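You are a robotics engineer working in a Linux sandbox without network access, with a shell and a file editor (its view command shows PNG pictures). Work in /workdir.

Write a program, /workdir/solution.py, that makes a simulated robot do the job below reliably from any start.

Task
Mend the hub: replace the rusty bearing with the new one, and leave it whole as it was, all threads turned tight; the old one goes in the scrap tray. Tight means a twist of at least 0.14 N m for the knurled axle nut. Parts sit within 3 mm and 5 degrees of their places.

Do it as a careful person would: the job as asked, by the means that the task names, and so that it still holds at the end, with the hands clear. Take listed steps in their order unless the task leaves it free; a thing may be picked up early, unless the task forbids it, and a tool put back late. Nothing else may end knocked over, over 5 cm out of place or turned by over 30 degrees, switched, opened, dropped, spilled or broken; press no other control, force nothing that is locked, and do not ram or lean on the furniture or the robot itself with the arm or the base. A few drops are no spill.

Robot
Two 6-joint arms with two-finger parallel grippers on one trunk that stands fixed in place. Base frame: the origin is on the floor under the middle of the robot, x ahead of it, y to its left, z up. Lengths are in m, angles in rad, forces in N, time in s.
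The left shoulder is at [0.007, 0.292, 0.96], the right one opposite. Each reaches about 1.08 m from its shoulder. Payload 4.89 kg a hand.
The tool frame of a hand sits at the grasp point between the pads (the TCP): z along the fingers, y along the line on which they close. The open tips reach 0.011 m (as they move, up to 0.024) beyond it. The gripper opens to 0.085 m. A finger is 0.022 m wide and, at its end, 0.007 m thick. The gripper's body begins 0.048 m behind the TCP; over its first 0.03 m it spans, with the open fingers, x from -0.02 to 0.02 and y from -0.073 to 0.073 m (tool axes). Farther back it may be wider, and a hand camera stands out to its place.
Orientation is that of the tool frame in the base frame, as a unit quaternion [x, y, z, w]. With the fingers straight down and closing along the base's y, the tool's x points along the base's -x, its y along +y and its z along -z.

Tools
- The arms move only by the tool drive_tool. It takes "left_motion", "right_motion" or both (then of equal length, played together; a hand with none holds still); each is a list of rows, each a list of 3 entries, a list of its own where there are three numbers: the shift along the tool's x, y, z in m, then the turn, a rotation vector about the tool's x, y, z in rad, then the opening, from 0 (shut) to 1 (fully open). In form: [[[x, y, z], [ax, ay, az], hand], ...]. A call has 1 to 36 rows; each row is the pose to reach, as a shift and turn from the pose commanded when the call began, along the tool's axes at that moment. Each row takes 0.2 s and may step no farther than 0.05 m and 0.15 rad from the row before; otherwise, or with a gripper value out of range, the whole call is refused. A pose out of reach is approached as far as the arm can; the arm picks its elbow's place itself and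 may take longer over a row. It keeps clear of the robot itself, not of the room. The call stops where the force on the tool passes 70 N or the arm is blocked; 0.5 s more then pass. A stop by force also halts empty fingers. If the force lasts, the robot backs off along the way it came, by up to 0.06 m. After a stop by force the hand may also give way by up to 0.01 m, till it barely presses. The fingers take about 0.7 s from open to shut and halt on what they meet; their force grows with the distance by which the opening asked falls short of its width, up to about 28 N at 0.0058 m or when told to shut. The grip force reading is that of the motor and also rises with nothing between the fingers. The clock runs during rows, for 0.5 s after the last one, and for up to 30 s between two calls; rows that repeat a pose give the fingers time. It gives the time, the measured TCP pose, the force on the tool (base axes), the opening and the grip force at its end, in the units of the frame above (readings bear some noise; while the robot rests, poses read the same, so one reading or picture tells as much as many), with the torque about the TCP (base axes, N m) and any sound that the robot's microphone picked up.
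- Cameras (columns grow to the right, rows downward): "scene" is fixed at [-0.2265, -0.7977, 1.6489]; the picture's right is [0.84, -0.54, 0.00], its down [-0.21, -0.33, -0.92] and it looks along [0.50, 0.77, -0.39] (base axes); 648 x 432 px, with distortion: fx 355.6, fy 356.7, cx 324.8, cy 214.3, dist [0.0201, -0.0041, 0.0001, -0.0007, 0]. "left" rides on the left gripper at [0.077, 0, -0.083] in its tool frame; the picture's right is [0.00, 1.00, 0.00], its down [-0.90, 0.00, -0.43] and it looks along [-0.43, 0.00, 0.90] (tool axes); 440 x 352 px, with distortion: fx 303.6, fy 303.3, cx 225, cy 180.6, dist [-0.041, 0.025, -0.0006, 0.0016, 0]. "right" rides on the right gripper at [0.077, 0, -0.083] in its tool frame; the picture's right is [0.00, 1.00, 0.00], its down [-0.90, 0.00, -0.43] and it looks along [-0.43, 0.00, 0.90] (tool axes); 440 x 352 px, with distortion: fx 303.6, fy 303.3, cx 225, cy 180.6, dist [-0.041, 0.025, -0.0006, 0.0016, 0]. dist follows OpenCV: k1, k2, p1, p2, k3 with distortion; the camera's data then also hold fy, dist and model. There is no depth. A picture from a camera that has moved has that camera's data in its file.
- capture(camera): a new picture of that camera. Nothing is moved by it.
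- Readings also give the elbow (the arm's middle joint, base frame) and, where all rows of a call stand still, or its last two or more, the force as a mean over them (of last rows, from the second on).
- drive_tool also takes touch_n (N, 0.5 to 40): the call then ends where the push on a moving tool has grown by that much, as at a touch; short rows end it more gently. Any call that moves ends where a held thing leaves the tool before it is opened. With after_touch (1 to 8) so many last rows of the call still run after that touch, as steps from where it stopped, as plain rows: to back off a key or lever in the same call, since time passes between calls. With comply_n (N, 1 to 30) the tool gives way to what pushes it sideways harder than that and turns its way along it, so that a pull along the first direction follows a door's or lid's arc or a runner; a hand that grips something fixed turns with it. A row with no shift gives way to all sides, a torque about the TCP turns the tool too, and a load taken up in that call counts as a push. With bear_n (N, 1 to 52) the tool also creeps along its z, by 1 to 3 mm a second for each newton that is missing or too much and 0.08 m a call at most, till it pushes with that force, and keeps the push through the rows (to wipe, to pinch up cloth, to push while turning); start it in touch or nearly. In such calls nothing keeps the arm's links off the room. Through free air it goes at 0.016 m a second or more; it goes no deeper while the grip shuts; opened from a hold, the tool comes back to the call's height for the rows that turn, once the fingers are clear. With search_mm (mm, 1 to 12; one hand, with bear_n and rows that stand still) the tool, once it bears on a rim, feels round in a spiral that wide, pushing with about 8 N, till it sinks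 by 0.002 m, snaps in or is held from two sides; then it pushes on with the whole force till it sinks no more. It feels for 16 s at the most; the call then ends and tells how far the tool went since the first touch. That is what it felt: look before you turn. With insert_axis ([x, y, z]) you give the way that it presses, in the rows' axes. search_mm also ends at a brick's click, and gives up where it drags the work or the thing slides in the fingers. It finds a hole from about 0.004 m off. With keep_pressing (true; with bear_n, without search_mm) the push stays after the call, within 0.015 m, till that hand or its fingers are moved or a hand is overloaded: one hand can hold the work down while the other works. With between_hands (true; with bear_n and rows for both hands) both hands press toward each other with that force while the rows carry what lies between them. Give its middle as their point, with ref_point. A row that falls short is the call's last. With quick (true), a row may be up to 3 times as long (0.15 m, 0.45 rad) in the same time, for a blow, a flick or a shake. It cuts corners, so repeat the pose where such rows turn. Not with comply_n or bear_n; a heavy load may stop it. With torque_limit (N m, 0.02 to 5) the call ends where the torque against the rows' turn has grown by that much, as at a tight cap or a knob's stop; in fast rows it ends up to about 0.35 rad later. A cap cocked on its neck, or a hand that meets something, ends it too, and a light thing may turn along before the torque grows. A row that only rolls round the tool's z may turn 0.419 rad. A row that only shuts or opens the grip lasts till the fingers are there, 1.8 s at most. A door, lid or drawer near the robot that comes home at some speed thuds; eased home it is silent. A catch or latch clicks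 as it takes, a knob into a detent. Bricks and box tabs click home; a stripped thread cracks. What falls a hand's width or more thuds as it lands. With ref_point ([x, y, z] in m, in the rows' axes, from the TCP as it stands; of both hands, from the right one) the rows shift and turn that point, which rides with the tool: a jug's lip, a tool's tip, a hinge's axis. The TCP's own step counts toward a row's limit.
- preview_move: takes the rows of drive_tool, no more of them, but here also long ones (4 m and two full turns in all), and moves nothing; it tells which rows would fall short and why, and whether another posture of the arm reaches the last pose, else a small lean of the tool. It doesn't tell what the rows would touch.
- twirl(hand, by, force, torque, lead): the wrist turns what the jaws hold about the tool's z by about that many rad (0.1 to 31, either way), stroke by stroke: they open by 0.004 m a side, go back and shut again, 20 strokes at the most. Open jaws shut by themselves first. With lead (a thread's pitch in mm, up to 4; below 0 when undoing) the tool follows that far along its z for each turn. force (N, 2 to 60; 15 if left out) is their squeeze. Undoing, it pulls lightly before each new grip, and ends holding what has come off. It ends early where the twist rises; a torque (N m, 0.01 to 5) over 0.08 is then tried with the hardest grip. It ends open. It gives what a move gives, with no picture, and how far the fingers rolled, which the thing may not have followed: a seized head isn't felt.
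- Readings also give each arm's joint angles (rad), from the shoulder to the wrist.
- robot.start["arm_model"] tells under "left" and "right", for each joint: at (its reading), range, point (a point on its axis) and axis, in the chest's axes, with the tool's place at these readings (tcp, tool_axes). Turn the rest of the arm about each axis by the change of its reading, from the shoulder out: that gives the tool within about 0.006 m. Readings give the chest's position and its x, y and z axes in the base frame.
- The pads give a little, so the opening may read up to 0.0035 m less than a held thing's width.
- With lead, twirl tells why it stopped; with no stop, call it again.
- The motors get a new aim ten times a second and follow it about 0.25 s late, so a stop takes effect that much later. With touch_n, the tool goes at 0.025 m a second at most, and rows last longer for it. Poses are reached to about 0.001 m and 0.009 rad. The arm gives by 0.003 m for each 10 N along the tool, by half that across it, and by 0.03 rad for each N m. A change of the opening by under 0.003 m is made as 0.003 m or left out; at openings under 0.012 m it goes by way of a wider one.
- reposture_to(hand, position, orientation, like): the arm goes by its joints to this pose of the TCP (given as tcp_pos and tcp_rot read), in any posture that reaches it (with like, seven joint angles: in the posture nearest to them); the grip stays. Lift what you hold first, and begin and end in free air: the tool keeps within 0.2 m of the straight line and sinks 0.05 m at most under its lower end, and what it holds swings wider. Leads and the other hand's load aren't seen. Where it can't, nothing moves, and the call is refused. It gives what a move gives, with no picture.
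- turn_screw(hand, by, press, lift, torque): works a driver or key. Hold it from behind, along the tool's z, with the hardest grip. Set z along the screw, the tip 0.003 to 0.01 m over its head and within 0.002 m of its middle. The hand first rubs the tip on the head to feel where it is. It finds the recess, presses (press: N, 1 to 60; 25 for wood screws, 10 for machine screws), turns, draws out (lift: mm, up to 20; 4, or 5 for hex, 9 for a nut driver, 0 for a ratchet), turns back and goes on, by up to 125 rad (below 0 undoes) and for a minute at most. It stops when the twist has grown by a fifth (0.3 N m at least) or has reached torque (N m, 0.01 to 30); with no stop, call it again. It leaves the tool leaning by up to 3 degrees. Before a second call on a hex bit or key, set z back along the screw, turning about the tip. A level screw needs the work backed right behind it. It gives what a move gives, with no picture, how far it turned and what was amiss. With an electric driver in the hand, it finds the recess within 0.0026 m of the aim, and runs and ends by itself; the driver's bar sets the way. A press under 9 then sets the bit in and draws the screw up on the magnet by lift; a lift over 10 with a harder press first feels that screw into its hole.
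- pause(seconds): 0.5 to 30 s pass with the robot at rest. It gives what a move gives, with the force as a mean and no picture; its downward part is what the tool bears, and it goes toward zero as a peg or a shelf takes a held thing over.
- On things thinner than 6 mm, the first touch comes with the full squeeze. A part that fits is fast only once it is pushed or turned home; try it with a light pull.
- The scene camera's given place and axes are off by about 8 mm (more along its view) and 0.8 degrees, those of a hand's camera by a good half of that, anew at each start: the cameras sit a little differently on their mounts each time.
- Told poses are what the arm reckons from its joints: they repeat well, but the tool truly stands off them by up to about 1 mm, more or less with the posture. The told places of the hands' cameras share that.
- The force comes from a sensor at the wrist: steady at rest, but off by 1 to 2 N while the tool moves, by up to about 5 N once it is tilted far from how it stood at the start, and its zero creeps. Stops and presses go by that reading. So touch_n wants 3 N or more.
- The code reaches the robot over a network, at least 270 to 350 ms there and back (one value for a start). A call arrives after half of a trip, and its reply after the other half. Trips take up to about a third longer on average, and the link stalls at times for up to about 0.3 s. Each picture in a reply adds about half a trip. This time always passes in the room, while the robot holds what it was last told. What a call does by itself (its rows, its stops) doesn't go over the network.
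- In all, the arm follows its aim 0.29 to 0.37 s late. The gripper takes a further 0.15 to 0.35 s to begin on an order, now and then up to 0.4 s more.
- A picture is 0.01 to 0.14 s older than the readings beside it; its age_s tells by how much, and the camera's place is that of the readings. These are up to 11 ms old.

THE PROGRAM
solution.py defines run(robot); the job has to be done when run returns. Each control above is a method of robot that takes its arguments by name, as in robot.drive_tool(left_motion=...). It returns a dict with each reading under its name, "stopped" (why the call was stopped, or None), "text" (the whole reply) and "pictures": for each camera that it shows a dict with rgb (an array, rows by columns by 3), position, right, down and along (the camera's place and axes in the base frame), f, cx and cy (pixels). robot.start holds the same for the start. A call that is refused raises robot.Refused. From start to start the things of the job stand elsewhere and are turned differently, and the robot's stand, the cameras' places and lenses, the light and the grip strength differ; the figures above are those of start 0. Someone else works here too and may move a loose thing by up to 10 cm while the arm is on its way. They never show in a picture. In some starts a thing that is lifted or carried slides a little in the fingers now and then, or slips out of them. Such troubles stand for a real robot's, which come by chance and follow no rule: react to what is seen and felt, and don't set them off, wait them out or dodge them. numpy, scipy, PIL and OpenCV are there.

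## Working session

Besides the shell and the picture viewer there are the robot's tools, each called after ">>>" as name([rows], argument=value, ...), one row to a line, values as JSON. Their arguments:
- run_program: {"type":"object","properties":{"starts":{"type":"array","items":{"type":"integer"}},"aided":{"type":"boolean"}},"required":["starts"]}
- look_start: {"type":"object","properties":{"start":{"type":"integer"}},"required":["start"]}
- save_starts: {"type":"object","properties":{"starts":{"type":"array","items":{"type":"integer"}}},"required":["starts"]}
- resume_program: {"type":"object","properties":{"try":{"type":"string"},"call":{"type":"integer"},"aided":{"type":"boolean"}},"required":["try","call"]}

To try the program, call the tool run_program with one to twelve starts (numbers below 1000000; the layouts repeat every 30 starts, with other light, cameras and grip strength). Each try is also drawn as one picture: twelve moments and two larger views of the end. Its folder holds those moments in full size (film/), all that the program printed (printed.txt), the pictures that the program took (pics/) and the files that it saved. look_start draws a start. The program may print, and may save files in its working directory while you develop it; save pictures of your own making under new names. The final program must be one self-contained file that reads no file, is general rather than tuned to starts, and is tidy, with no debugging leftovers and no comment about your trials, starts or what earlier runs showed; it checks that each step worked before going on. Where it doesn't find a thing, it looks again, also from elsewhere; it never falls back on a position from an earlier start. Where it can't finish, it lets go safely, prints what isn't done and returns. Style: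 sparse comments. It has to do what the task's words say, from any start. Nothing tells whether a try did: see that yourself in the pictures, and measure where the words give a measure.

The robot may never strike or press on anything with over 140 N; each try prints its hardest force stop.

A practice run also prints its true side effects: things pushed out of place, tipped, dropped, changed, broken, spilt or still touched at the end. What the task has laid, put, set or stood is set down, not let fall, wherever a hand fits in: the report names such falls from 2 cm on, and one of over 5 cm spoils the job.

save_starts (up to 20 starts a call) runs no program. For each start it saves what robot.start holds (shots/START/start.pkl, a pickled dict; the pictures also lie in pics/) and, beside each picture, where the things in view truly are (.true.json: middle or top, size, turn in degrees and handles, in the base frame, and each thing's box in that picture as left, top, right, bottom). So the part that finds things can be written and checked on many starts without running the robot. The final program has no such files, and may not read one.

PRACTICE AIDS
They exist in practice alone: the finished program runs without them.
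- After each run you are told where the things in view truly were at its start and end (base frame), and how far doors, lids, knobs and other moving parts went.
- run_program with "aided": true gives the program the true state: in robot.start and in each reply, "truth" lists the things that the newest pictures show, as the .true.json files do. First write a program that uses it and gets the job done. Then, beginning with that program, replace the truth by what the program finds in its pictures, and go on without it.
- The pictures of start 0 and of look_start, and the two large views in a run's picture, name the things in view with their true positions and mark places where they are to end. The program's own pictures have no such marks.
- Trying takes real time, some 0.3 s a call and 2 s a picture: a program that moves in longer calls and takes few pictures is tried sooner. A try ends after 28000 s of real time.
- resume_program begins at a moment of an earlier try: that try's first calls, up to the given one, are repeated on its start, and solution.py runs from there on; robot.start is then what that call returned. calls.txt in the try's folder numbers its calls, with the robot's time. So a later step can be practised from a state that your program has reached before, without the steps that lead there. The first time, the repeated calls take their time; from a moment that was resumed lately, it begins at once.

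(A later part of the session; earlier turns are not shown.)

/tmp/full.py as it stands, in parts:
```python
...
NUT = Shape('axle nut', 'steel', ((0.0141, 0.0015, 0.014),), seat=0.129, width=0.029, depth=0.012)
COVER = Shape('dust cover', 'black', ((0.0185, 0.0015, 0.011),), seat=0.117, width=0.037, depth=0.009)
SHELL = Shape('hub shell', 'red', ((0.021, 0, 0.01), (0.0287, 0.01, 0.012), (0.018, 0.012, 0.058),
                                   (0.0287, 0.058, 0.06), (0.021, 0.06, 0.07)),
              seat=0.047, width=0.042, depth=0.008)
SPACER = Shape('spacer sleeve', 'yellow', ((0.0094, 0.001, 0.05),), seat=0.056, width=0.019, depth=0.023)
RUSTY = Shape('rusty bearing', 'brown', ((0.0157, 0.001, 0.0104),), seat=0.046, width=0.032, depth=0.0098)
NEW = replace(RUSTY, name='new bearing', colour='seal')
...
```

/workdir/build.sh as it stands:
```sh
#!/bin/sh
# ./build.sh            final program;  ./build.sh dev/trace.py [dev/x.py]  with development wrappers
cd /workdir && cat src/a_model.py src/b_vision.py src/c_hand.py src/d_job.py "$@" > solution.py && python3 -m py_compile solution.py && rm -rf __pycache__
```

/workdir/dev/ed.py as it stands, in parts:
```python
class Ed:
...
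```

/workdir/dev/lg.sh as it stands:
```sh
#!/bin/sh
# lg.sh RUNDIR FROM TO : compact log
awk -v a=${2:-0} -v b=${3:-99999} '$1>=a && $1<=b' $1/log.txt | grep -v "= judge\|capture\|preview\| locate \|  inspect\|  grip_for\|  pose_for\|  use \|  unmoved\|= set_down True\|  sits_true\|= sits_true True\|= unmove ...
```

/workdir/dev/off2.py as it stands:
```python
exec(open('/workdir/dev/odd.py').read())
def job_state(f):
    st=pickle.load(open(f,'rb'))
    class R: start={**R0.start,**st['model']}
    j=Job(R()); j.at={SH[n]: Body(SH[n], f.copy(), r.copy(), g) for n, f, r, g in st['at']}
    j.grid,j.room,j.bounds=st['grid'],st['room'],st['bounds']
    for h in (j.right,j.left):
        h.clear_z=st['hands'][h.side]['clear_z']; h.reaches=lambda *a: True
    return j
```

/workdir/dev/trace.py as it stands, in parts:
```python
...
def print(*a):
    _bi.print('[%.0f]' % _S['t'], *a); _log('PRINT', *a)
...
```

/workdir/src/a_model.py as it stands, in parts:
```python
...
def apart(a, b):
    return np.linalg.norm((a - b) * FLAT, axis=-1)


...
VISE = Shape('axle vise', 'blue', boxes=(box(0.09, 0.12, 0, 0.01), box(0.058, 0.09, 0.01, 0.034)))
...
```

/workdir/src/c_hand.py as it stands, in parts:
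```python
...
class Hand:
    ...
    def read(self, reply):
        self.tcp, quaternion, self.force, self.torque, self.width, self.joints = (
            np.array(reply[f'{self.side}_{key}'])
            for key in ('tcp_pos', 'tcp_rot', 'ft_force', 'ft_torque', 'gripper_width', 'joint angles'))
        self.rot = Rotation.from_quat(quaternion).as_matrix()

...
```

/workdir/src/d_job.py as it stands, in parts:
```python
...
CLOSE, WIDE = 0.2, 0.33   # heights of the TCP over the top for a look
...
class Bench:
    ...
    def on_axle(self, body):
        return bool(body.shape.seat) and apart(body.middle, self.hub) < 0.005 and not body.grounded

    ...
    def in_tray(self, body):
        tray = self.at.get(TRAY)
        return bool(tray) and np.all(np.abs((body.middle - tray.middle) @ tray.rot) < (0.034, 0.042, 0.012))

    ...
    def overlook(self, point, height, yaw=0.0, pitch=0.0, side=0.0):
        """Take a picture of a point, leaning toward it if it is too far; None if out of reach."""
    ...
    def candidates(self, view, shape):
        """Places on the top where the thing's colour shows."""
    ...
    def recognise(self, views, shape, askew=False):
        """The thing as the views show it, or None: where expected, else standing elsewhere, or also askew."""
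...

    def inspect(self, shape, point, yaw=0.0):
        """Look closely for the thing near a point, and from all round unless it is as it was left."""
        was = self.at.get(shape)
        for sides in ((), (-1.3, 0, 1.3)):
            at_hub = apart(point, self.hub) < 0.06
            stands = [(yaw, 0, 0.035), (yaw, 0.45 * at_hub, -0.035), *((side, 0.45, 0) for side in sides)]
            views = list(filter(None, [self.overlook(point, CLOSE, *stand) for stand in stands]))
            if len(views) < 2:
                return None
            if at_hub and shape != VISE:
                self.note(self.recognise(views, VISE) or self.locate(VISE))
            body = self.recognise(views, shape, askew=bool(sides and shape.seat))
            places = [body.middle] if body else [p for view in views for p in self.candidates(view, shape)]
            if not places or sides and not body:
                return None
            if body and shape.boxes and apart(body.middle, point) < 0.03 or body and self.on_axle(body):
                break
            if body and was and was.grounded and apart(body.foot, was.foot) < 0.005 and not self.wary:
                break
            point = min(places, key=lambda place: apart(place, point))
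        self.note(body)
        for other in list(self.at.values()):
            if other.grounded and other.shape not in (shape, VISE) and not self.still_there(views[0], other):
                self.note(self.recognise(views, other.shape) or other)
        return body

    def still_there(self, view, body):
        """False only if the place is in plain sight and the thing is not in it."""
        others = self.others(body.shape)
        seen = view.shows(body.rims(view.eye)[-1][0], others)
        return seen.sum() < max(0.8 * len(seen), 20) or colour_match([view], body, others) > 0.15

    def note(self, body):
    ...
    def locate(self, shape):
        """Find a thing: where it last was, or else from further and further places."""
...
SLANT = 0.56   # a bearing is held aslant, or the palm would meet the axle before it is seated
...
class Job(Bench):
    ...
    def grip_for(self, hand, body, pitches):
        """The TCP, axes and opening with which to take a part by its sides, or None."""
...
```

```bash
cd /workdir; cat dev/ed.py; cp -r src src_bak_021; python3 - <<'E'
import sys; sys.path.insert(0,'dev')
from ed import Ed
e=Ed('d_job.py')
s=open('src/d_job.py').read()
a=s.index("    def inspect(self, shape, point, yaw=0.0):"); b=s.index("    def still_there(self, view, body):")
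new='''    def close_views(self, shape, point, yaw, sides=()):
        """Two or more pictures of a point from close by, or none."""
        at_hub = apart(point, self.hub) < 0.06
        stands = [(yaw, 0, 0.035), (yaw, 0.45 * at_hub, -0.035), *((side, 0.45, 0) for side in sides)]
        views = list(filter(None, [self.overlook(point, CLOSE, *stand) for stand in stands]))
        if len(views) < 2:
            return []
        if at_hub and shape != VISE:
            self.note(self.recognise(views, VISE) or self.locate(VISE))
        return views

    def as_expected(self, body, point):
        if body.shape.boxes:
            return apart(body.middle, point) < 0.03
        was = self.at.get(body.shape)
        return self.on_axle(body) or not self.wary and was and was.grounded and apart(body.foot, was.foot) < 0.005

    def inspect(self, shape, point, yaw=0.0):
        """Look closely for the thing near a point, and from all round unless it is as expected."""
        views = self.close_views(shape, point, yaw)
        body = views and self.recognise(views, shape)
        if not body or not self.as_expected(body, point):
            places = [body.middle] if body else [p for view in views for p in self.candidates(view, shape)]
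            views = places and self.close_views(shape, min(places, key=lambda p: apart(p, point)), yaw, (-1.3, 0, 1.3))
            body = views and self.recognise(views, shape, askew=bool(shape.seat))
        if not body:
            return None
        self.note(body)
        for other in list(self.at.values()):
            if other.grounded and other.shape not in (shape, VISE) and not self.still_there(views[0], other):
                self.note(self.recognise(views, other.shape) or other)
        return body

'''
open('src/d_job.py','w').write(s[:a]+new+s[b:])
E
./build.sh dev/trace.py && awk 'length>120{print FILENAME": "FNR": "length}' src/*.py; cat dev/odd.py; ls runs/019_start32 runs/021_start47
```

```text
class Ed:
    def __init__(s, p): s.p = '/workdir/src/' + p; s.s = open(s.p).read()
    def sub(s, a, b):
        assert s.s.count(a) == 1, (s.s.count(a), a)
        s.s = s.s.replace(a, b); return s
    def span(s, a, b, new):
        assert s.s.count(a) == 1, (s.s.count(a), a)
        i = s.s.index(a); j = s.s.index(b, i + 1)
        s.s = s.s[:i] + new + s.s[j:]; return s
    def save(s): open(s.p, 'w').write(s.s)
src/d_job.py: 70: 122
src/d_job.py: 305: 121
exec(open('/workdir/dev/replay.py').read())
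import re
def cases(run):
    """(time, name, [shot indices of each inspect pair]) after each drop"""
    out = []; cur = None; pair = None
    for l in open(run + '/log.txt'):
        m = re.match(r'\s*([\d.]+)\s+DROP (.*) 0\.\d+ 0\.', l)
        if m: cur = [float(m[1]), m[2], []]; out.append(cur); continue
        if cur is None: continue
        if re.search(r'\d\s+inspect ', l): pair = []; cur[2].append(pair)
        m = re.search(r'capture (\d+)', l)
        if m and pair is not None: pair.append(int(m[1]))
        if '= inspect' in l: pair = None
        if '= locate' in l and 'vise' not in l or '! locate' in l: cur = None; pair = None
    return out
runs/019_start32:
calls.txt
film.png
log.txt
printed.txt
solution.py
state_170.pkl
state_203.pkl
state_323.pkl
state_397.pkl
state_51.pkl

runs/021_start47:
calls.txt
drops.txt
film
film.png
log.txt
pics
printed.txt
shots00.pkl
shots01.pkl
shots02.pkl
solution.py
state_1086.pkl
state_1164.pkl
state_129.pkl
state_184.pkl
state_258.pkl
state_334.pkl
state_366.pkl
state_404.pkl
state_458.pkl
state_56.pkl
state_573.pkl
state_625.pkl
state_629.pkl
state_777.pkl
state_795.pkl
state_879.pkl
state_894.pkl
state_927.pkl
```

```bash
cd /workdir; cat > /tmp/chk.py <<'E'
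exec(open('/workdir/dev/off2.py').read())
for run in ('019_start32','019_start38','018_start33','018_start39','018_start43'):
    fs=sorted(glob.glob('runs/%s/state_*.pkl'%run), key=lambda f:int(f.split('_')[-1][:-4]))
    for f in fs[:4]:
        j=job_state(f); out=[]
        for sh in (NUT,COVER,SHELL,SPACER,RUSTY,NEW):
            b=j.at.get(sh)
            if b is None: continue
            above=[x for x in j.at.values() if j.on_axle(x) and x.shape in (NUT,COVER,SHELL,SPACER) and (NUT,COVER,SHELL,SPACER,RUSTY,NEW).index(x.shape)<(NUT,COVER,SHELL,SPACER,RUSTY,NEW).index(sh)]
            if j.on_axle(b) and above: continue
            if sh==RUSTY and j.in_tray(b): continue
            t=time.process_time()
            g=j.grip_for(j.right,b,(SLANT,) if sh in (NEW,RUSTY) else (0,))
            out.append('%s%s:%s(%.1fs)'%(sh.name.split()[0],'@' if j.on_axle(b) else '', 'ok%.0f'%(1000*(g[2]-sh.width)) if g else 'NONE',time.process_time()-t))
        print(f[5:],*out)
E
python3 /tmp/chk.py
```

```text
019_start32/state_51.pkl axle@:ok14(0.1s) new:ok14(0.1s)
019_start32/state_170.pkl axle:ok14(0.1s) dust:ok14(0.1s) hub:ok14(0.1s) spacer:ok14(0.1s) rusty@:ok14(0.4s) new:ok14(0.2s)
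019_start32/state_203.pkl axle:ok14(0.1s) dust:ok14(0.1s) hub:ok14(0.1s) spacer:ok14(0.1s) new:ok14(0.3s)
019_start32/state_323.pkl axle:ok14(0.1s) dust@:ok14(0.1s)
019_start38/state_59.pkl axle@:ok14(0.1s) new:ok14(0.2s)
019_start38/state_200.pkl axle:ok14(0.2s) dust:ok14(0.1s) hub:ok14(0.1s) spacer:ok14(0.1s) rusty@:ok14(0.4s) new:ok14(0.2s)
019_start38/state_229.pkl axle:ok14(0.1s) dust:ok14(0.1s) hub:ok14(0.1s) spacer:ok14(0.1s) new:ok14(0.2s)
019_start38/state_369.pkl axle:ok14(0.1s) dust@:ok14(0.1s)
```

>>> run_program(starts=[30,34,41,48,52,57,51,77], aided=true)

```text
start 30: the program ran to its end; ended at 1393 s after 494 calls; force stops 0; side effects: none; picture: runs/022_start30/film.png
truly, at the start (base frame, m): new bearing middle [0.945, 0.13, 0.855], turned -89.0 degrees; hub shell middle [0.74, -0.11, 0.932], turned -90.0 degrees; dust cover middle [0.74, -0.11, 0.972], turned -90.0 degrees; knurled axle nut middle [0.74, -0.11, 0.986], turned -90.0 degrees; scrap top [0.78, -0.3, 0.854], turned -90.0 degrees; tumble dryer water tank middle [0.613, 0.078, 0.768], slid to 0.0 (shut 0.0, open 0.2); tumble dryer power button middle [0.539, -0.26, 0.76], slid to -0.0 (shut 0.0, open 0.002); washing machine start button middle [0.564, 0.275, 0.76], slid to -0.0 (shut 0.0, open 0.002); tumble dryer start button middle [0.539, -0.365, 0.76], slid to -0.0 (shut 0.0, open 0.002); axle vise middle [0.74, -0.11, 0.922], turned -90.0 degrees; scrap tray middle [0.78, -0.3, 0.861], turned -90.0 degrees; tumble dryer program dial middle [0.531, -0.105, 0.776], turned to -0.0 degrees (shut 0.0, open 315.0); foot pump pedal middle [0.55, -0.59, 0.867], turned to -0.0 degrees (shut 0.0, open 24.0)
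truly, at the end (base frame, m): new bearing middle [0.739, -0.11, 0.901], turned -88.0 degrees; hub shell middle [0.74, -0.11, 0.932], turned -90.0 degrees; rusty bearing middle [0.781, -0.301, 0.859], turned -90.0 degrees; scrap top [0.78, -0.3, 0.854], turned -90.0 degrees; foot pump pedal middle [0.55, -0.59, 0.867], turned to -0.0 degrees (shut 0.0, open 24.0)
truly, parts that move: tumble dryer water tank slides from 0 (shut) to 200 (open) mm: 0 at the start, 0 to 0 on the way, 0 at the end; tumble dryer power button slides from 0 (shut) to 2 (open) mm: -0 at the start, -0 to -0 on the way, -0 at the end; washing machine start button slides from 0 (shut) to 2 (open) mm: -0 at the start, -0 to -0 on the way, -0 at the end; tumble dryer start button slides from 0 (shut) to 2 (open) mm: -0 at the start, -0 to -0 on the way, -0 at the end; tumble dryer program dial turns from 0 (shut) to 315 (open) degrees: -0 at the start, -0 to -0 on the way, -0 at the end; foot pump pedal turns from 0 (shut) to 24 (open) degrees: -0 at the start, -0 to -0 on the way, -0 at the end; tumble dryer door turns from 0 (shut) to 130 (open) degrees: 0 at the start, 0 to 0 on the way, 0 at the end; washing machine power button slides from 0 (shut) to 2 (open) mm: -0 at the start, -0 to -0 on the way, -0 at the end
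[1389] The hub is mended.
end t 1393 cpu 58 pics 113

start 34: the program ran to its end; ended at 1228 s after 438 calls; force stops 0; side effects: none; picture: runs/022_start34/film.png
truly, at the start (base frame, m): new bearing middle [0.591, -0.027, 0.855], turned -154.0 degrees; hub shell middle [0.69, -0.16, 0.932], turned -90.0 degrees; dust cover middle [0.69, -0.16, 0.972], turned -90.0 degrees; knurled axle nut middle [0.69, -0.16, 0.986], turned -90.0 degrees; scrap top [0.73, -0.35, 0.854], turned -90.0 degrees; foot pump pedal middle [0.5, -0.64, 0.867], turned to -0.0 degrees (shut 0.0, open 24.0); scrap tray middle [0.73, -0.35, 0.861], turned -90.0 degrees; tumble dryer start button middle [0.489, -0.415, 0.76], slid to -0.0 (shut 0.0, open 0.002); tumble dryer power button middle [0.489, -0.31, 0.76], slid to -0.0 (shut 0.0, open 0.002); axle vise middle [0.69, -0.16, 0.922], turned -90.0 degrees
truly, at the end (base frame, m): new bearing middle [0.69, -0.16, 0.901], turned -125.0 degrees; hub shell middle [0.69, -0.16, 0.932], turned -90.0 degrees; dust cover middle [0.69, -0.16, 0.972], turned -90.0 degrees; knurled axle nut middle [0.69, -0.16, 0.986], turned -157.0 degrees; rusty bearing middle [0.731, -0.351, 0.859], turned -75.0 degrees; scrap top [0.73, -0.35, 0.854], turned -90.0 degrees; foot pump pedal middle [0.5, -0.64, 0.867], turned to -0.0 degrees (shut 0.0, open 24.0)
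truly, parts that move: foot pump pedal turns from 0 (shut) to 24 (open) degrees: -0 at the start, -0 to -0 on the way, -0 at the end; tumble dryer start button slides from 0 (shut) to 2 (open) mm: -0 at the start, -0 to -0 on the way, -0 at the end; tumble dryer power button slides from 0 (shut) to 2 (open) mm: -0 at the start, -0 to -0 on the way, -0 at the end; tumble dryer program dial turns from 0 (shut) to 315 (open) degrees: -0 at the start, -0 to -0 on the way, -0 at the end; tumble dryer water tank slides from 0 (shut) to 200 (open) mm: 0 at the start, 0 to 0 on the way, 0 at the end; tumble dryer door turns from 0 (shut) to 130 (open) degrees: 0 at the start, 0 to 0 on the way, 0 at the end; washing machine start button slides from 0 (shut) to 2 (open) mm: -0 at the start, -0 to -0 on the way, -0 at the end; washing machine power button slides from 0 (shut) to 2 (open) mm: -0 at the start, -0 to -0 on the way, -0 at the end
[1224] The hub is mended.
end t 1228 cpu 41 pics 97

start 41: the program ran to its end; ended at 1307 s after 454 calls; force stops 0; side effects: none; picture: runs/022_start41/film.png
truly, at the start (base frame, m): new bearing middle [0.764, 0.062, 0.855], turned -160.0 degrees; hub shell middle [0.69, -0.16, 0.932], turned -90.0 degrees; dust cover middle [0.69, -0.16, 0.972], turned -90.0 degrees; knurled axle nut middle [0.69, -0.16, 0.986], turned -90.0 degrees; scrap top [0.73, -0.35, 0.854], turned -90.0 degrees; axle vise middle [0.69, -0.16, 0.922], turned -90.0 degrees
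truly, at the end (base frame, m): new bearing middle [0.69, -0.16, 0.901], turned 96.0 degrees; hub shell middle [0.69, -0.16, 0.932], turned -90.0 degrees; dust cover middle [0.69, -0.16, 0.972], turned -90.0 degrees; knurled axle nut middle [0.69, -0.16, 0.986], turned -135.0 degrees; rusty bearing middle [0.731, -0.351, 0.859], turned -90.0 degrees; scrap top [0.73, -0.35, 0.854], turned -90.0 degrees; foot pump pedal middle [0.5, -0.64, 0.867], turned to -0.0 degrees (shut 0.0, open 24.0)
truly, parts that move: tumble dryer program dial turns from 0 (shut) to 315 (open) degrees: -0 at the start, -0 to -0 on the way, -0 at the end; tumble dryer water tank slides from 0 (shut) to 200 (open) mm: 0 at the start, 0 to 0 on the way, 0 at the end; tumble dryer power button slides from 0 (shut) to 2 (open) mm: -0 at the start, -0 to -0 on the way, -0 at the end; tumble dryer door turns from 0 (shut) to 130 (open) degrees: 0 at the start, 0 to 0 on the way, 0 at the end; washing machine start button slides from 0 (shut) to 2 (open) mm: -0 at the start, -0 to -0 on the way, -0 at the end; washing machine power button slides from 0 (shut) to 2 (open) mm: -0 at the start, -0 to -0 on the way, -0 at the end; tumble dryer start button slides from 0 (shut) to 2 (open) mm: -0 at the start, -0 to -0 on the way, -0 at the end; foot pump pedal turns from 0 (shut) to 24 (open) degrees: -0 at the start, -0 to -0 on the way, -0 at the end
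[714] Setback: the new bearing has been moved.
[1303] The hub is mended.
end t 1307 cpu 70 pics 103

start 48: the program ran to its end; ended at 1253 s after 438 calls; force stops 0; side effects: none; picture: runs/022_start48/film.png
truly, at the start (base frame, m): new bearing middle [0.633, 0.097, 0.855], turned -151.0 degrees; hub shell middle [0.64, -0.11, 0.932], turned -90.0 degrees; scrap top [0.68, -0.3, 0.854], turned -90.0 degrees; foot pump pedal middle [0.45, -0.59, 0.867], turned to -0.0 degrees (shut 0.0, open 24.0); scrap tray middle [0.68, -0.3, 0.861], turned -90.0 degrees; leaflet middle [0.84, -0.199, 0.978], turned -90.0 degrees; axle vise middle [0.64, -0.11, 0.922], turned -90.0 degrees; tumble dryer power button middle [0.439, -0.26, 0.76], slid to -0.0 (shut 0.0, open 0.002)
truly, at the end (base frame, m): new bearing middle [0.64, -0.11, 0.901], turned -166.0 degrees; hub shell middle [0.64, -0.11, 0.932], turned -90.0 degrees; rusty bearing middle [0.681, -0.3, 0.859], turned -81.0 degrees; scrap top [0.68, -0.3, 0.854], turned -90.0 degrees; foot pump pedal middle [0.45, -0.59, 0.867], turned to -0.0 degrees (shut 0.0, open 24.0)
truly, parts that move: foot pump pedal turns from 0 (shut) to 24 (open) degrees: -0 at the start, -0 to -0 on the way, -0 at the end; tumble dryer power button slides from 0 (shut) to 2 (open) mm: -0 at the start, -0 to -0 on the way, -0 at the end; tumble dryer program dial turns from 0 (shut) to 315 (open) degrees: -0 at the start, -0 to -0 on the way, -0 at the end; tumble dryer water tank slides from 0 (shut) to 200 (open) mm: 0 at the start, 0 to 0 on the way, 0 at the end; tumble dryer door turns from 0 (shut) to 130 (open) degrees: 0 at the start, 0 to 0 on the way, 0 at the end; washing machine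 start button slides from 0 (shut) to 2 (open) mm: -0 at the start, -0 to -0 on the way, -0 at the end; washing machine power button slides from 0 (shut) to 2 (open) mm: -0 at the start, -0 to -0 on the way, -0 at the end; tumble dryer start button slides from 0 (shut) to 2 (open) mm: -0 at the start, -0 to -0 on the way, -0 at the end
[921] Setback: the axle nut slipped.
[1249] The hub is mended.
end t 1252 cpu 66 pics 103

start 52: the program ran to its end; ended at 1243 s after 443 calls; force stops 0; side effects: none; picture: runs/022_start52/film.png
truly, at the start (base frame, m): new bearing middle [0.676, 0.025, 0.855], turned 13.0 degrees; hub shell middle [0.74, -0.11, 0.932], turned -90.0 degrees; dust cover middle [0.74, -0.11, 0.972], turned -90.0 degrees; knurled axle nut middle [0.74, -0.11, 0.986], turned -90.0 degrees; scrap top [0.78, -0.3, 0.854], turned -90.0 degrees; tumble dryer water tank middle [0.613, 0.079, 0.768], slid to 0.0 (shut 0.0, open 0.2); washing machine start button middle [0.564, 0.275, 0.76], slid to -0.0 (shut 0.0, open 0.002); axle vise middle [0.74, -0.11, 0.922], turned -90.0 degrees
truly, at the end (base frame, m): new bearing middle [0.74, -0.11, 0.901], turned -16.0 degrees; hub shell middle [0.74, -0.11, 0.932], turned -90.0 degrees; dust cover middle [0.74, -0.11, 0.972], turned -90.0 degrees; knurled axle nut middle [0.74, -0.11, 0.986], turned -103.0 degrees; rusty bearing middle [0.781, -0.3, 0.859], turned -75.0 degrees; scrap top [0.78, -0.3, 0.854], turned -90.0 degrees; foot pump pedal middle [0.55, -0.59, 0.867], turned to -0.0 degrees (shut 0.0, open 24.0)
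truly, parts that move: tumble dryer water tank slides from 0 (shut) to 200 (open) mm: 0 at the start, 0 to 0 on the way, 0 at the end; washing machine start button slides from 0 (shut) to 2 (open) mm: -0 at the start, -0 to -0 on the way, -0 at the end; tumble dryer program dial turns from 0 (shut) to 315 (open) degrees: -0 at the start, -0 to -0 on the way, -0 at the end; tumble dryer power button slides from 0 (shut) to 2 (open) mm: -0 at the start, -0 to -0 on the way, -0 at the end; tumble dryer start button slides from 0 (shut) to 2 (open) mm: -0 at the start, -0 to -0 on the way, -0 at the end; tumble dryer door turns from 0 (shut) to 130 (open) degrees: 0 at the start, 0 to 0 on the way, 0 at the end; washing machine power button slides from 0 (shut) to 2 (open) mm: -0 at the start, -0 to -0 on the way, -0 at the end; foot pump pedal turns from 0 (shut) to 24 (open) degrees: -0 at the start, -0 to -0 on the way, -0 at the end
[1237] The hub is mended.
end t 1242 cpu 46 pics 95

start 57: the program ran to its end; ended at 2274 s after 857 calls; force stops 0; side effects: none; picture: runs/022_start57/film.png
truly, at the start (base frame, m): new bearing middle [0.702, 0.055, 0.855], turned -40.0 degrees; hub shell middle [0.64, -0.11, 0.932], turned -90.0 degrees; dust cover middle [0.64, -0.11, 0.972], turned -90.0 degrees; knurled axle nut middle [0.64, -0.11, 0.986], turned -90.0 degrees; scrap top [0.68, -0.3, 0.854], turned -90.0 degrees; foot pump pedal middle [0.45, -0.59, 0.867], turned to -0.0 degrees (shut 0.0, open 24.0); scrap tray middle [0.68, -0.3, 0.861], turned -90.0 degrees; tumble dryer water tank middle [0.513, 0.078, 0.768], slid to 0.0 (shut 0.0, open 0.2); axle vise middle [0.64, -0.11, 0.922], turned -90.0 degrees; tumble dryer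 program dial middle [0.431, -0.105, 0.776], turned to -0.0 degrees (shut 0.0, open 315.0); washing machine start button middle [0.464, 0.275, 0.76], slid to -0.0 (shut 0.0, open 0.002)
truly, at the end (base frame, m): new bearing middle [0.64, -0.11, 0.901], turned 94.0 degrees; hub shell middle [0.64, -0.11, 0.932], turned -97.0 degrees; dust cover middle [0.64, -0.11, 0.972], turned 107.0 degrees; knurled axle nut middle [0.641, -0.11, 0.985], turned 124.0 degrees; rusty bearing middle [0.682, -0.301, 0.859], turned -90.0 degrees; scrap top [0.68, -0.3, 0.854], turned -90.0 degrees; foot pump pedal middle [0.45, -0.59, 0.867], turned to -0.0 degrees (shut 0.0, open 24.0)
truly, parts that move: foot pump pedal turns from 0 (shut) to 24 (open) degrees: -0 at the start, -0 to -0 on the way, -0 at the end; tumble dryer water tank slides from 0 (shut) to 200 (open) mm: 0 at the start, 0 to 0 on the way, 0 at the end; tumble dryer program dial turns from 0 (shut) to 315 (open) degrees: -0 at the start, -0 to -0 on the way, -0 at the end; washing machine start button slides from 0 (shut) to 2 (open) mm: -0 at the start, -0 to -0 on the way, -0 at the end; tumble dryer power button slides from 0 (shut) to 2 (open) mm: -0 at the start, -0 to -0 on the way, -0 at the end; tumble dryer start button slides from 0 (shut) to 2 (open) mm: -0 at the start, -0 to -0 on the way, -0 at the end; tumble dryer door turns from 0 (shut) to 130 (open) degrees: 0 at the start, 0 to 0 on the way, 0 at the end; washing machine power button slides from 0 (shut) to 2 (open) mm: -0 at the start, -0 to -0 on the way, -0 at the end
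[702] Setback: the new bearing slipped.
[1016] Setback: the axle nut slipped.
[2265] Stopped, as the axle nut could not be brought to its place. Not done: tighten the axle nut; leave the rusty bearing in the scrap tray.
end t 2274 cpu 92 pics 126

start 51: the program ran to its end; ended at 1336 s after 468 calls; force stops 0; side effects: none; picture: runs/022_start51/film.png
truly, at the start (base frame, m): new bearing middle [0.769, 0.025, 0.855], turned -47.0 degrees; hub shell middle [0.74, -0.11, 0.932], turned -90.0 degrees; dust cover middle [0.74, -0.11, 0.972], turned -90.0 degrees; knurled axle nut middle [0.74, -0.11, 0.986], turned -90.0 degrees; scrap top [0.78, -0.3, 0.854], turned -90.0 degrees; foot pump pedal middle [0.55, -0.59, 0.867], turned to -0.0 degrees (shut 0.0, open 24.0); tumble dryer start button middle [0.539, -0.365, 0.76], slid to -0.0 (shut 0.0, open 0.002); tumble dryer power button middle [0.539, -0.26, 0.76], slid to -0.0 (shut 0.0, open 0.002); scrap tray middle [0.78, -0.3, 0.861], turned -90.0 degrees
truly, at the end (base frame, m): new bearing middle [0.74, -0.11, 0.901], turned -47.0 degrees; hub shell middle [0.74, -0.11, 0.932], turned -90.0 degrees; dust cover middle [0.74, -0.11, 0.972], turned -90.0 degrees; knurled axle nut middle [0.74, -0.11, 0.986], turned -106.0 degrees; rusty bearing middle [0.783, -0.3, 0.859], turned -75.0 degrees; scrap top [0.78, -0.3, 0.854], turned -90.0 degrees; foot pump pedal middle [0.55, -0.59, 0.867], turned to -0.0 degrees (shut 0.0, open 24.0)
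truly, parts that move: foot pump pedal turns from 0 (shut) to 24 (open) degrees: -0 at the start, -0 to -0 on the way, -0 at the end; tumble dryer start button slides from 0 (shut) to 2 (open) mm: -0 at the start, -0 to -0 on the way, -0 at the end; tumble dryer power button slides from 0 (shut) to 2 (open) mm: -0 at the start, -0 to -0 on the way, -0 at the end; tumble dryer program dial turns from 0 (shut) to 315 (open) degrees: -0 at the start, -0 to -0 on the way, -0 at the end; tumble dryer water tank slides from 0 (shut) to 200 (open) mm: 0 at the start, 0 to 0 on the way, 0 at the end; tumble dryer door turns from 0 (shut) to 130 (open) degrees: 0 at the start, 0 to 0 on the way, 0 at the end; washing machine start button slides from 0 (shut) to 2 (open) mm: -0 at the start, -0 to -0 on the way, -0 at the end; washing machine power button slides from 0 (shut) to 2 (open) mm: -0 at the start, -0 to -0 on the way, -0 at the end
[843] Setback: the hub shell was missed.
[1330] The hub is mended.
end t 1336 cpu 58 pics 107

start 77: the program ran to its end; ended at 1236 s after 435 calls; force stops 0; side effects: none; picture: runs/022_start77/film.png
truly, at the start (base frame, m): new bearing middle [0.616, 0.101, 0.855], turned -66.0 degrees; hub shell middle [0.64, -0.11, 0.932], turned -90.0 degrees; dust cover middle [0.64, -0.11, 0.972], turned -90.0 degrees; knurled axle nut middle [0.64, -0.11, 0.986], turned -90.0 degrees; scrap top [0.68, -0.3, 0.854], turned -90.0 degrees; scrap tray middle [0.68, -0.3, 0.861], turned -90.0 degrees; axle vise middle [0.64, -0.11, 0.922], turned -90.0 degrees; tumble dryer power button middle [0.439, -0.26, 0.76], slid to -0.0 (shut 0.0, open 0.002); foot pump pedal middle [0.45, -0.59, 0.867], turned to -0.0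 degrees (shut 0.0, open 24.0); leaflet middle [0.899, -0.2, 0.978], turned -90.0 degrees; tumble dryer program dial middle [0.431, -0.105, 0.776], turned to -0.0 degrees (shut 0.0, open 315.0)
truly, at the end (base frame, m): new bearing middle [0.64, -0.11, 0.901], turned -67.0 degrees; hub shell middle [0.64, -0.11, 0.932], turned -85.0 degrees; dust cover middle [0.64, -0.11, 0.972], turned -110.0 degrees; knurled axle nut middle [0.64, -0.11, 0.986], turned -108.0 degrees; rusty bearing middle [0.682, -0.3, 0.859], turned -90.0 degrees; scrap top [0.68, -0.3, 0.854], turned -90.0 degrees; foot pump pedal middle [0.45, -0.59, 0.867], turned to -0.0 degrees (shut 0.0, open 24.0)
truly, parts that move: tumble dryer power button slides from 0 (shut) to 2 (open) mm: -0 at the start, -0 to -0 on the way, -0 at the end; foot pump pedal turns from 0 (shut) to 24 (open) degrees: -0 at the start, -0 to -0 on the way, -0 at the end; tumble dryer program dial turns from 0 (shut) to 315 (open) degrees: -0 at the start, -0 to -0 on the way, -0 at the end; tumble dryer water tank slides from 0 (shut) to 200 (open) mm: 0 at the start, 0 to 0 on the way, 0 at the end; tumble dryer door turns from 0 (shut) to 130 (open) degrees: 0 at the start, 0 to 0 on the way, 0 at the end; washing machine start button slides from 0 (shut) to 2 (open) mm: -0 at the start, -0 to -0 on the way, -0 at the end; washing machine power button slides from 0 (shut) to 2 (open) mm: -0 at the start, -0 to -0 on the way, -0 at the end; tumble dryer start button slides from 0 (shut) to 2 (open) mm: -0 at the start, -0 to -0 on the way, -0 at the end
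[451] Setback: the dust cover slipped.
[1233] The hub is mended.
end t 1236 cpu 73 pics 99
```

```bash
cd /workdir; sh dev/lg.sh runs/022_start57 980 1420 260
```

```text
 984.7 #365 {'touch_n': 5} p [0.6408, -0.1099, 0.9917] F [-0.3, -0.1, 0.4] Tz 0.0 w 0.0365 row 32: TOUCH
 991.6 = inspect <dust cover [ 0.6401 -0.1099 0.9668] tilt 0.00 err_mm [0.1 0.1 0.3]>
 991.6 STATE axle nut 370
 991.6 until axle nut fn fn
 996.3 = inspect <axle nut [ 0.5205 -0.0398 0.8504] tilt 0.00 G err_mm [0.5 0.2 0.4]>
 996.3 = grip_for ([ 0.5205 -0.0398 0.8756], R(z=[ 0. 0. -1.] y=[0. 1. 0.]), 0.0430)
 996.3 = grip_for ([ 0.5205 -0.0398 0.8756], R(z=[ 0. 0. -1.] y=[0. 1. 0.]), 0.0430)
1005.8 #379 {'touch_n': 7} p [0.5206, -0.0398, 0.9154] F [0.4, -0.1, 0.4] Tz -0.01 w 0.0435 
1010.0 #381 {'touch_n': 6} p [0.5208, -0.0398, 0.8797] F [-0.2, 0.0, 0.0] Tz 0.01 w 0.0435 
1013.4 = pose_for ([ 0.6403 -0.1099 1.0047], R(z=[ 0. 0. -1.] y=[0. 1. 0.]))
1016.0 #385 {} p [0.5207, -0.0401, 0.9224] F [0.5, 0.1, -0.8] Tz -0.01 w 0.0 row 7: the held thing left the tool; the commanded pose is now the measured one
1016.0 PRINT Setback: the axle nut slipped.
1016.0 recover
1040.0 = inspect <axle nut [ 0.519 -0.0377 0.8645] tilt 1.57 err_mm [ 0.1 0.6 -0.5]>
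1040.0 = grip_for ([ 0.5153 -0.0262 0.8765], R(z=[ 0.21 -0.66 -0.72] y=[0.95 0.3 0. ]), 0.0430)
1040.0 = grip_for ([ 0.5153 -0.0262 0.8765], R(z=[ 0.21 -0.66 -0.72] y=[0.95 0.3 0. ]), 0.0430)
1074.8 #406 {'touch_n': 7} p [0.5155, -0.0264, 0.9164] F [-0.7, 0.1, 0.3] Tz 0.06 w 0.0429 
1078.4 #407 {'touch_n': 6} p [0.5156, -0.0262, 0.8805] F [-1.0, -0.2, 0.4] Tz 0.08 w 0.0429 
1081.8 put_aside
1081.8 set_down [ 0.5201 -0.0399 0.8504]
1081.8 = pose_for ([ 0.5261 -0.0296 0.8762], R(z=[-0.36 -0.62 -0.7 ] y=[-0.87 0.5 0. ]))
1099.5 #414 {'touch_n': 7} p [0.5257, -0.0295, 0.9259] F [-1.6, -0.2, -1.8] Tz 0.13 w 0.0293 
1103.0 #416 {'touch_n': 4} p [0.5256, -0.0295, 0.8878] F [-1.9, -0.1, -1.7] Tz 0.18 w 0.0293 
1106.5 #417 {'touch_n': 4} p [0.5256, -0.0297, 0.8763] F [-1.7, -0.7, -0.8] Tz 0.12 w 0.0287 row 13: TOUCH
1108.1 = bring_to_axle False
1115.8 = inspect <axle nut [ 0.5198 -0.0403 0.8504] tilt 0.00 G err_mm [ 0.8 -0.3 0.4]>
1115.8 = grip_for ([ 0.5198 -0.0403 0.8756], R(z=[ 0. 0. -1.] y=[0. 1. 0.]), 0.0430)
1115.8 = grip_for ([ 0.5198 -0.0403 0.8756], R(z=[ 0. 0. -1.] y=[0. 1. 0.]), 0.0430)
1124.7 #427 {'touch_n': 7} p [0.5198, -0.0405, 0.9158] F [-0.4, 0.1, 0.1] Tz 0.01 w 0.0435 
1128.8 #429 {'touch_n': 6} p [0.5198, -0.0403, 0.8799] F [-0.4, 0.1, 0.0] Tz 0.0 w 0.0435 
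1132.2 = pose_for ([ 0.6401 -0.1099 1.005 ], R(z=[ 0. 0. -1.] y=[0. 1. 0.]))
1144.4 #435 {'touch_n': 7} p [0.6395, -0.1104, 1.0336] F [-0.4, 0.3, -1.9] Tz 0.0 w 0.0287 
1148.0 = bring_to_axle True
1148.0 slide_down 0.9874
1151.9 #440 {'touch_n': 5} p [0.6405, -0.1094, 1.0078] F [0.0, -0.5, -1.1] Tz 0.0 w 0.0287 
1157.9 #441 {'bear_n': 8, 'search_mm': 5} p [0.6399, -0.1103, 1.004] F [0.7, 1.0, -0.3] Tz -0.01 w 0.0287 the right tool went since the first touch: [-0.0003, -0.0012, -0.0001] | row 3: it sank and bears again, or is held from two sides; the commanded pose is 
1223.7 #442 twirl {'by': 25, 'force': 20, 'lead': 1.75, 'torque': 0.26} p [0.6399, -0.1107, 1.0054] F [-0.3, 0.0, -0.6] Tz -0.01 w 0.0441 fingers rolled: 17.977 | strokes: 7
1234.4 = inspect <axle nut [ 0.6401 -0.1099 0.9789] tilt 0.00 err_mm [0.1 0.1 0.9]>
1234.4 = grip_for ([ 0.6401 -0.1099 1.0042], R(z=[ 0. 0. -1.] y=[0. 1. 0.]), 0.0430)
1241.4 #452 {'touch_n': 6} p [0.6401, -0.1102, 1.0079] F [0.0, 0.5, -0.2] Tz 0.0 w 0.0432 
1312.8 #457 twirl {'by': 25, 'force': 20, 'lead': 1.75, 'torque': 0.26} p [0.6391, -0.1105, 1.0043] F [-0.1, -0.2, -0.1] Tz 0.0 w 0.0423 fingers rolled: 17.977 | strokes: 7
1323.5 = inspect <axle nut [ 0.6401 -0.1099 0.9781] tilt 0.00 err_mm [1.1 0.1 0.1]>
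1323.5 = grip_for ([ 0.6401 -0.1099 1.0033], R(z=[ 0. 0. -1.] y=[0. 1. 0.]), 0.0430)
1330.6 #467 {'touch_n': 6} p [0.6402, -0.1101, 1.0074] F [-0.3, -0.2, 0.5] Tz 0.01 w 0.0432 
1331.8 bears_twist
1414.5 = bears_twist False
```

```bash
cd /workdir; sh dev/lg.sh runs/022_start51 815 860 260; echo; sh dev/lg.sh runs/022_start48 905 960 260
```

```text
 815.4 #281 {'touch_n': 5} p [0.7402, -0.11, 0.9565] F [-0.1, 0.5, 0.8] Tz 0.04 w 0.0186 row 23: TOUCH
 822.9 = inspect <spacer sleeve [ 0.7401 -0.1099 0.9067] tilt 0.00 err_mm [0.1 0.1 0.7]>
 822.9 until hub shell fn fn
 828.5 = inspect <hub shell [0.6808 0.0996 0.8501] tilt 0.00 G err_mm [-0.2 0.6 0.1]>
 828.5 = grip_for ([0.6808 0.0996 0.9338], R(z=[ 0. 0. -1.] y=[0. 1. 0.]), 0.0560)
 828.5 = grip_for ([0.6808 0.0996 0.9338], R(z=[ 0. 0. -1.] y=[0. 1. 0.]), 0.0560)
 835.8 #295 {'touch_n': 7} p [0.6807, 0.0998, 0.9739] F [0.0, -0.2, 0.5] Tz 0.01 w 0.0562 
 840.0 #297 {'touch_n': 6} p [0.6808, 0.0998, 0.9377] F [-0.2, -0.1, 0.2] Tz 0.05 w 0.0562 
 843.4 PRINT Setback: the hub shell was missed.
 843.4 recover

 911.5 #345 {'touch_n': 7} p [0.5213, -0.1798, 0.9159] F [-0.4, -0.5, -0.4] Tz 0.01 w 0.0432 
 915.5 #347 {'touch_n': 6} p [0.5211, -0.1802, 0.8797] F [-0.7, 0.1, -0.4] Tz 0.03 w 0.0432 
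 919.0 = pose_for ([ 0.6398 -0.1104 1.0049], R(z=[ 0. 0. -1.] y=[0. 1. 0.]))
 921.0 #351 {} p [0.5212, -0.1799, 0.9105] F [0.3, 0.0, 0.2] Tz 0.0 w 0.0 row 6: the held thing left the tool; the commanded pose is now the measured one
 921.0 PRINT Setback: the axle nut slipped.
 921.0 recover
 942.6 = inspect <axle nut [ 0.5211 -0.1848 0.8504] tilt 0.00 G err_mm [ 0.1 -0.8 0.4]>
 942.6 = grip_for ([ 0.5211 -0.1848 0.8756], R(z=[ 0. 0. -1.] y=[0. 1. 0.]), 0.0430)
 942.6 = grip_for ([ 0.5211 -0.1848 0.8756], R(z=[ 0. 0. -1.] y=[0. 1. 0.]), 0.0430)
```

```bash
cd /workdir; sh dev/lg.sh runs/022_start57 1414 2300 220 | grep -v "grip_for\|touch_n': 6"; echo; grep -n "twirl\|bears_twist\|slide_down 0.98\|search_mm" runs/022_start52/log.txt | cut -c1-330 | tail -12; grep "^ *84[0-3]" runs/022_start51/log.txt | cut -c1-200; sed -n '296,304p' runs/022_start51/calls.txt | cut -c1-300
```

```text
1414.5 = bears_twist False
1422.2 = inspect <axle nut [ 0.6401 -0.1099 0.9785] tilt 0.00 err_mm [ 1.1 -0.9 0.5]>
1499.4 #533 twirl {'by': 25, 'force': 20, 'lead': 1.75, 'torque': 0.26} p [0.639, -0.111, 1.0032] F [0.3, 0.3, -0.1] Tz -0.02 w 0.0441 fingers rolled: 18.151 | strokes: 7
1510.3 = inspect <axle nut [ 0.6401 -0.1099 0.9783] tilt 0.00 err_mm [0.1 0.1 0.3]>
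1523.3 bears_twist
1606.4 = bears_twist False
1614.1 = inspect <axle nut [ 0.6401 -0.1099 0.9782] tilt 0.00 err_mm [ 0.1 -0.9 0.2]>
1689.8 #612 twirl {'by': 25, 'force': 20, 'lead': 1.75, 'torque': 0.26} p [0.6404, -0.1096, 1.0043] F [-0.1, 0.0, 0.7] Tz -0.01 w 0.0423 fingers rolled: 17.977 | strokes: 7
1700.2 = inspect <axle nut [ 0.6401 -0.1099 0.9791] tilt 0.00 err_mm [ 0.1 -0.9 1.1]>
1713.3 bears_twist
1796.4 = bears_twist False
1803.5 = inspect <axle nut [ 0.6401 -0.1099 0.9792] tilt 0.00 err_mm [-0.9 0.1 1.2]>
1883.7 #694 twirl {'by': 25, 'force': 20, 'lead': 1.75, 'torque': 0.26} p [0.6389, -0.1087, 1.0045] F [0.0, -0.6, 0.2] Tz -0.01 w 0.0432 fingers rolled: 17.977 | strokes: 7
1894.1 = inspect <axle nut [ 0.6401 -0.1099 0.9782] tilt 0.00 err_mm [1.1 0.1 0.2]>
1908.0 bears_twist
1990.5 = bears_twist False
1998.2 = inspect <axle nut [ 0.6401 -0.1099 0.9785] tilt 0.00 err_mm [ 0.1 -0.9 0.5]>
2075.7 #774 twirl {'by': 25, 'force': 20, 'lead': 1.75, 'torque': 0.26} p [0.6402, -0.1094, 1.0028] F [-0.6, 0.3, 0.0] Tz 0.0 w 0.0432 fingers rolled: 17.977 | strokes: 7
2086.1 = inspect <axle nut [ 0.6401 -0.1099 0.9789] tilt 0.00 err_mm [ 0.1 -0.9 0.9]>
2099.7 bears_twist
2182.4 = bears_twist False
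2189.5 = inspect <axle nut [ 0.6401 -0.1099 0.9789] tilt 0.00 err_mm [0.1 0.1 0.9]>
2264.1 #852 twirl {'by': 25, 'force': 20, 'lead': 1.75, 'torque': 0.26} p [0.64, -0.1106, 1.0036] F [-0.6, -0.8, 1.3] Tz -0.01 w 0.0432 fingers rolled: 17.977 | strokes: 7
2265.2 PRINT Stopped, as the axle nut could not be brought to its place. Not done: tighten the axle nut; leave the rusty bearing in the scrap tray.

106: 272.0        #83 twirl {'by': -25, 'force': 30, 'lead': -1.75} p [0.7398, -0.1095, 1.0091] F [-0.4, -0.2, -0.2] Tz 0.0 w 0.044 fingers rolled: -12.409 | strokes: 6
132: 361.7        #96 twirl {'by': -25, 'force': 30, 'lead': -1.75} p [0.7399, -0.1097, 1.0123] F [-0.3, -0.4, -0.6] Tz -0.02 w 0.0428 fingers rolled: -15.533 | strokes: 6
158: 436.1        #109 twirl {'by': -25, 'force': 30, 'lead': -1.75} p [0.739, -0.1097, 1.0208] F [-0.2, -0.2, -0.2] Tz -0.02 w 0.028 fingers rolled: -12.392 | strokes: 5 | stopped: it has come off its thread and is still held
601:1006.3      slide_down 0.9874
603:1015.4      #392 drive_tool {'bear_n': 8, 'search_mm': 5} p [0.7398, -0.1094, 1.0148] F [1.8, -0.1, 0.6] Tz 0.04 w 0.028 the right tool went since the first touch: [-0.0002, 0.0, -0.0002] | stopped in row 3 (right hand): it sank and bears again, or is held from two sides; the commanded pose is now the measured one
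604:1079.8      #393 twirl {'by': 25, 'force': 20, 'lead': 1.75, 'torque': 0.26} p [0.7396, -0.1094, 1.0103] F [0.1, -0.7, -0.2] Tz 0.0 w 0.0423 fingers rolled: 18.151 | strokes: 7
629:1165.7      #405 twirl {'by': 25, 'force': 20, 'lead': 1.75, 'torque': 0.26} p [0.7397, -0.1095, 1.0067] F [0.5, -0.5, -0.8] Tz 0.0 w 0.044 fingers rolled: 18.151 | strokes: 7
654:1200.5      #417 twirl {'by': 25, 'force': 20, 'lead': 1.75, 'torque': 0.26} p [0.7392, -0.1101, 1.0043] F [0.5, 0.0, 0.0] Tz 0.01 w 0.044 fingers rolled: 1.466 | strokes: 3 | stopped: the twist at the wrist rose to the torque asked for
679:1218.0      bears_twist
680:1224.4      = bears_twist True cpu 0.0
 840.0            #297 drive_tool {'touch_n': 6} p [0.6808, 0.0998, 0.9377] F [-0.2, -0.1, 0.2] Tz 0.05 w 0.0562 
 843.4        ! take Mishap the hub shell was missed
 843.4      ! bring_to_axle Mishap the hub shell was missed
 843.4    ! mount Mishap the hub shell was missed
 843.4    PRINT Setback: the hub shell was missed.
 843.4    recover
296 836.2 s capture
297 840.0 s drive_tool
298 841.2 s drive_tool
299 843.4 s drive_tool
300 845.1 s drive_tool
301 847.1 s drive_tool
302 849.2 s drive_tool
303 849.5 s capture
304 851.1 s drive_tool
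```

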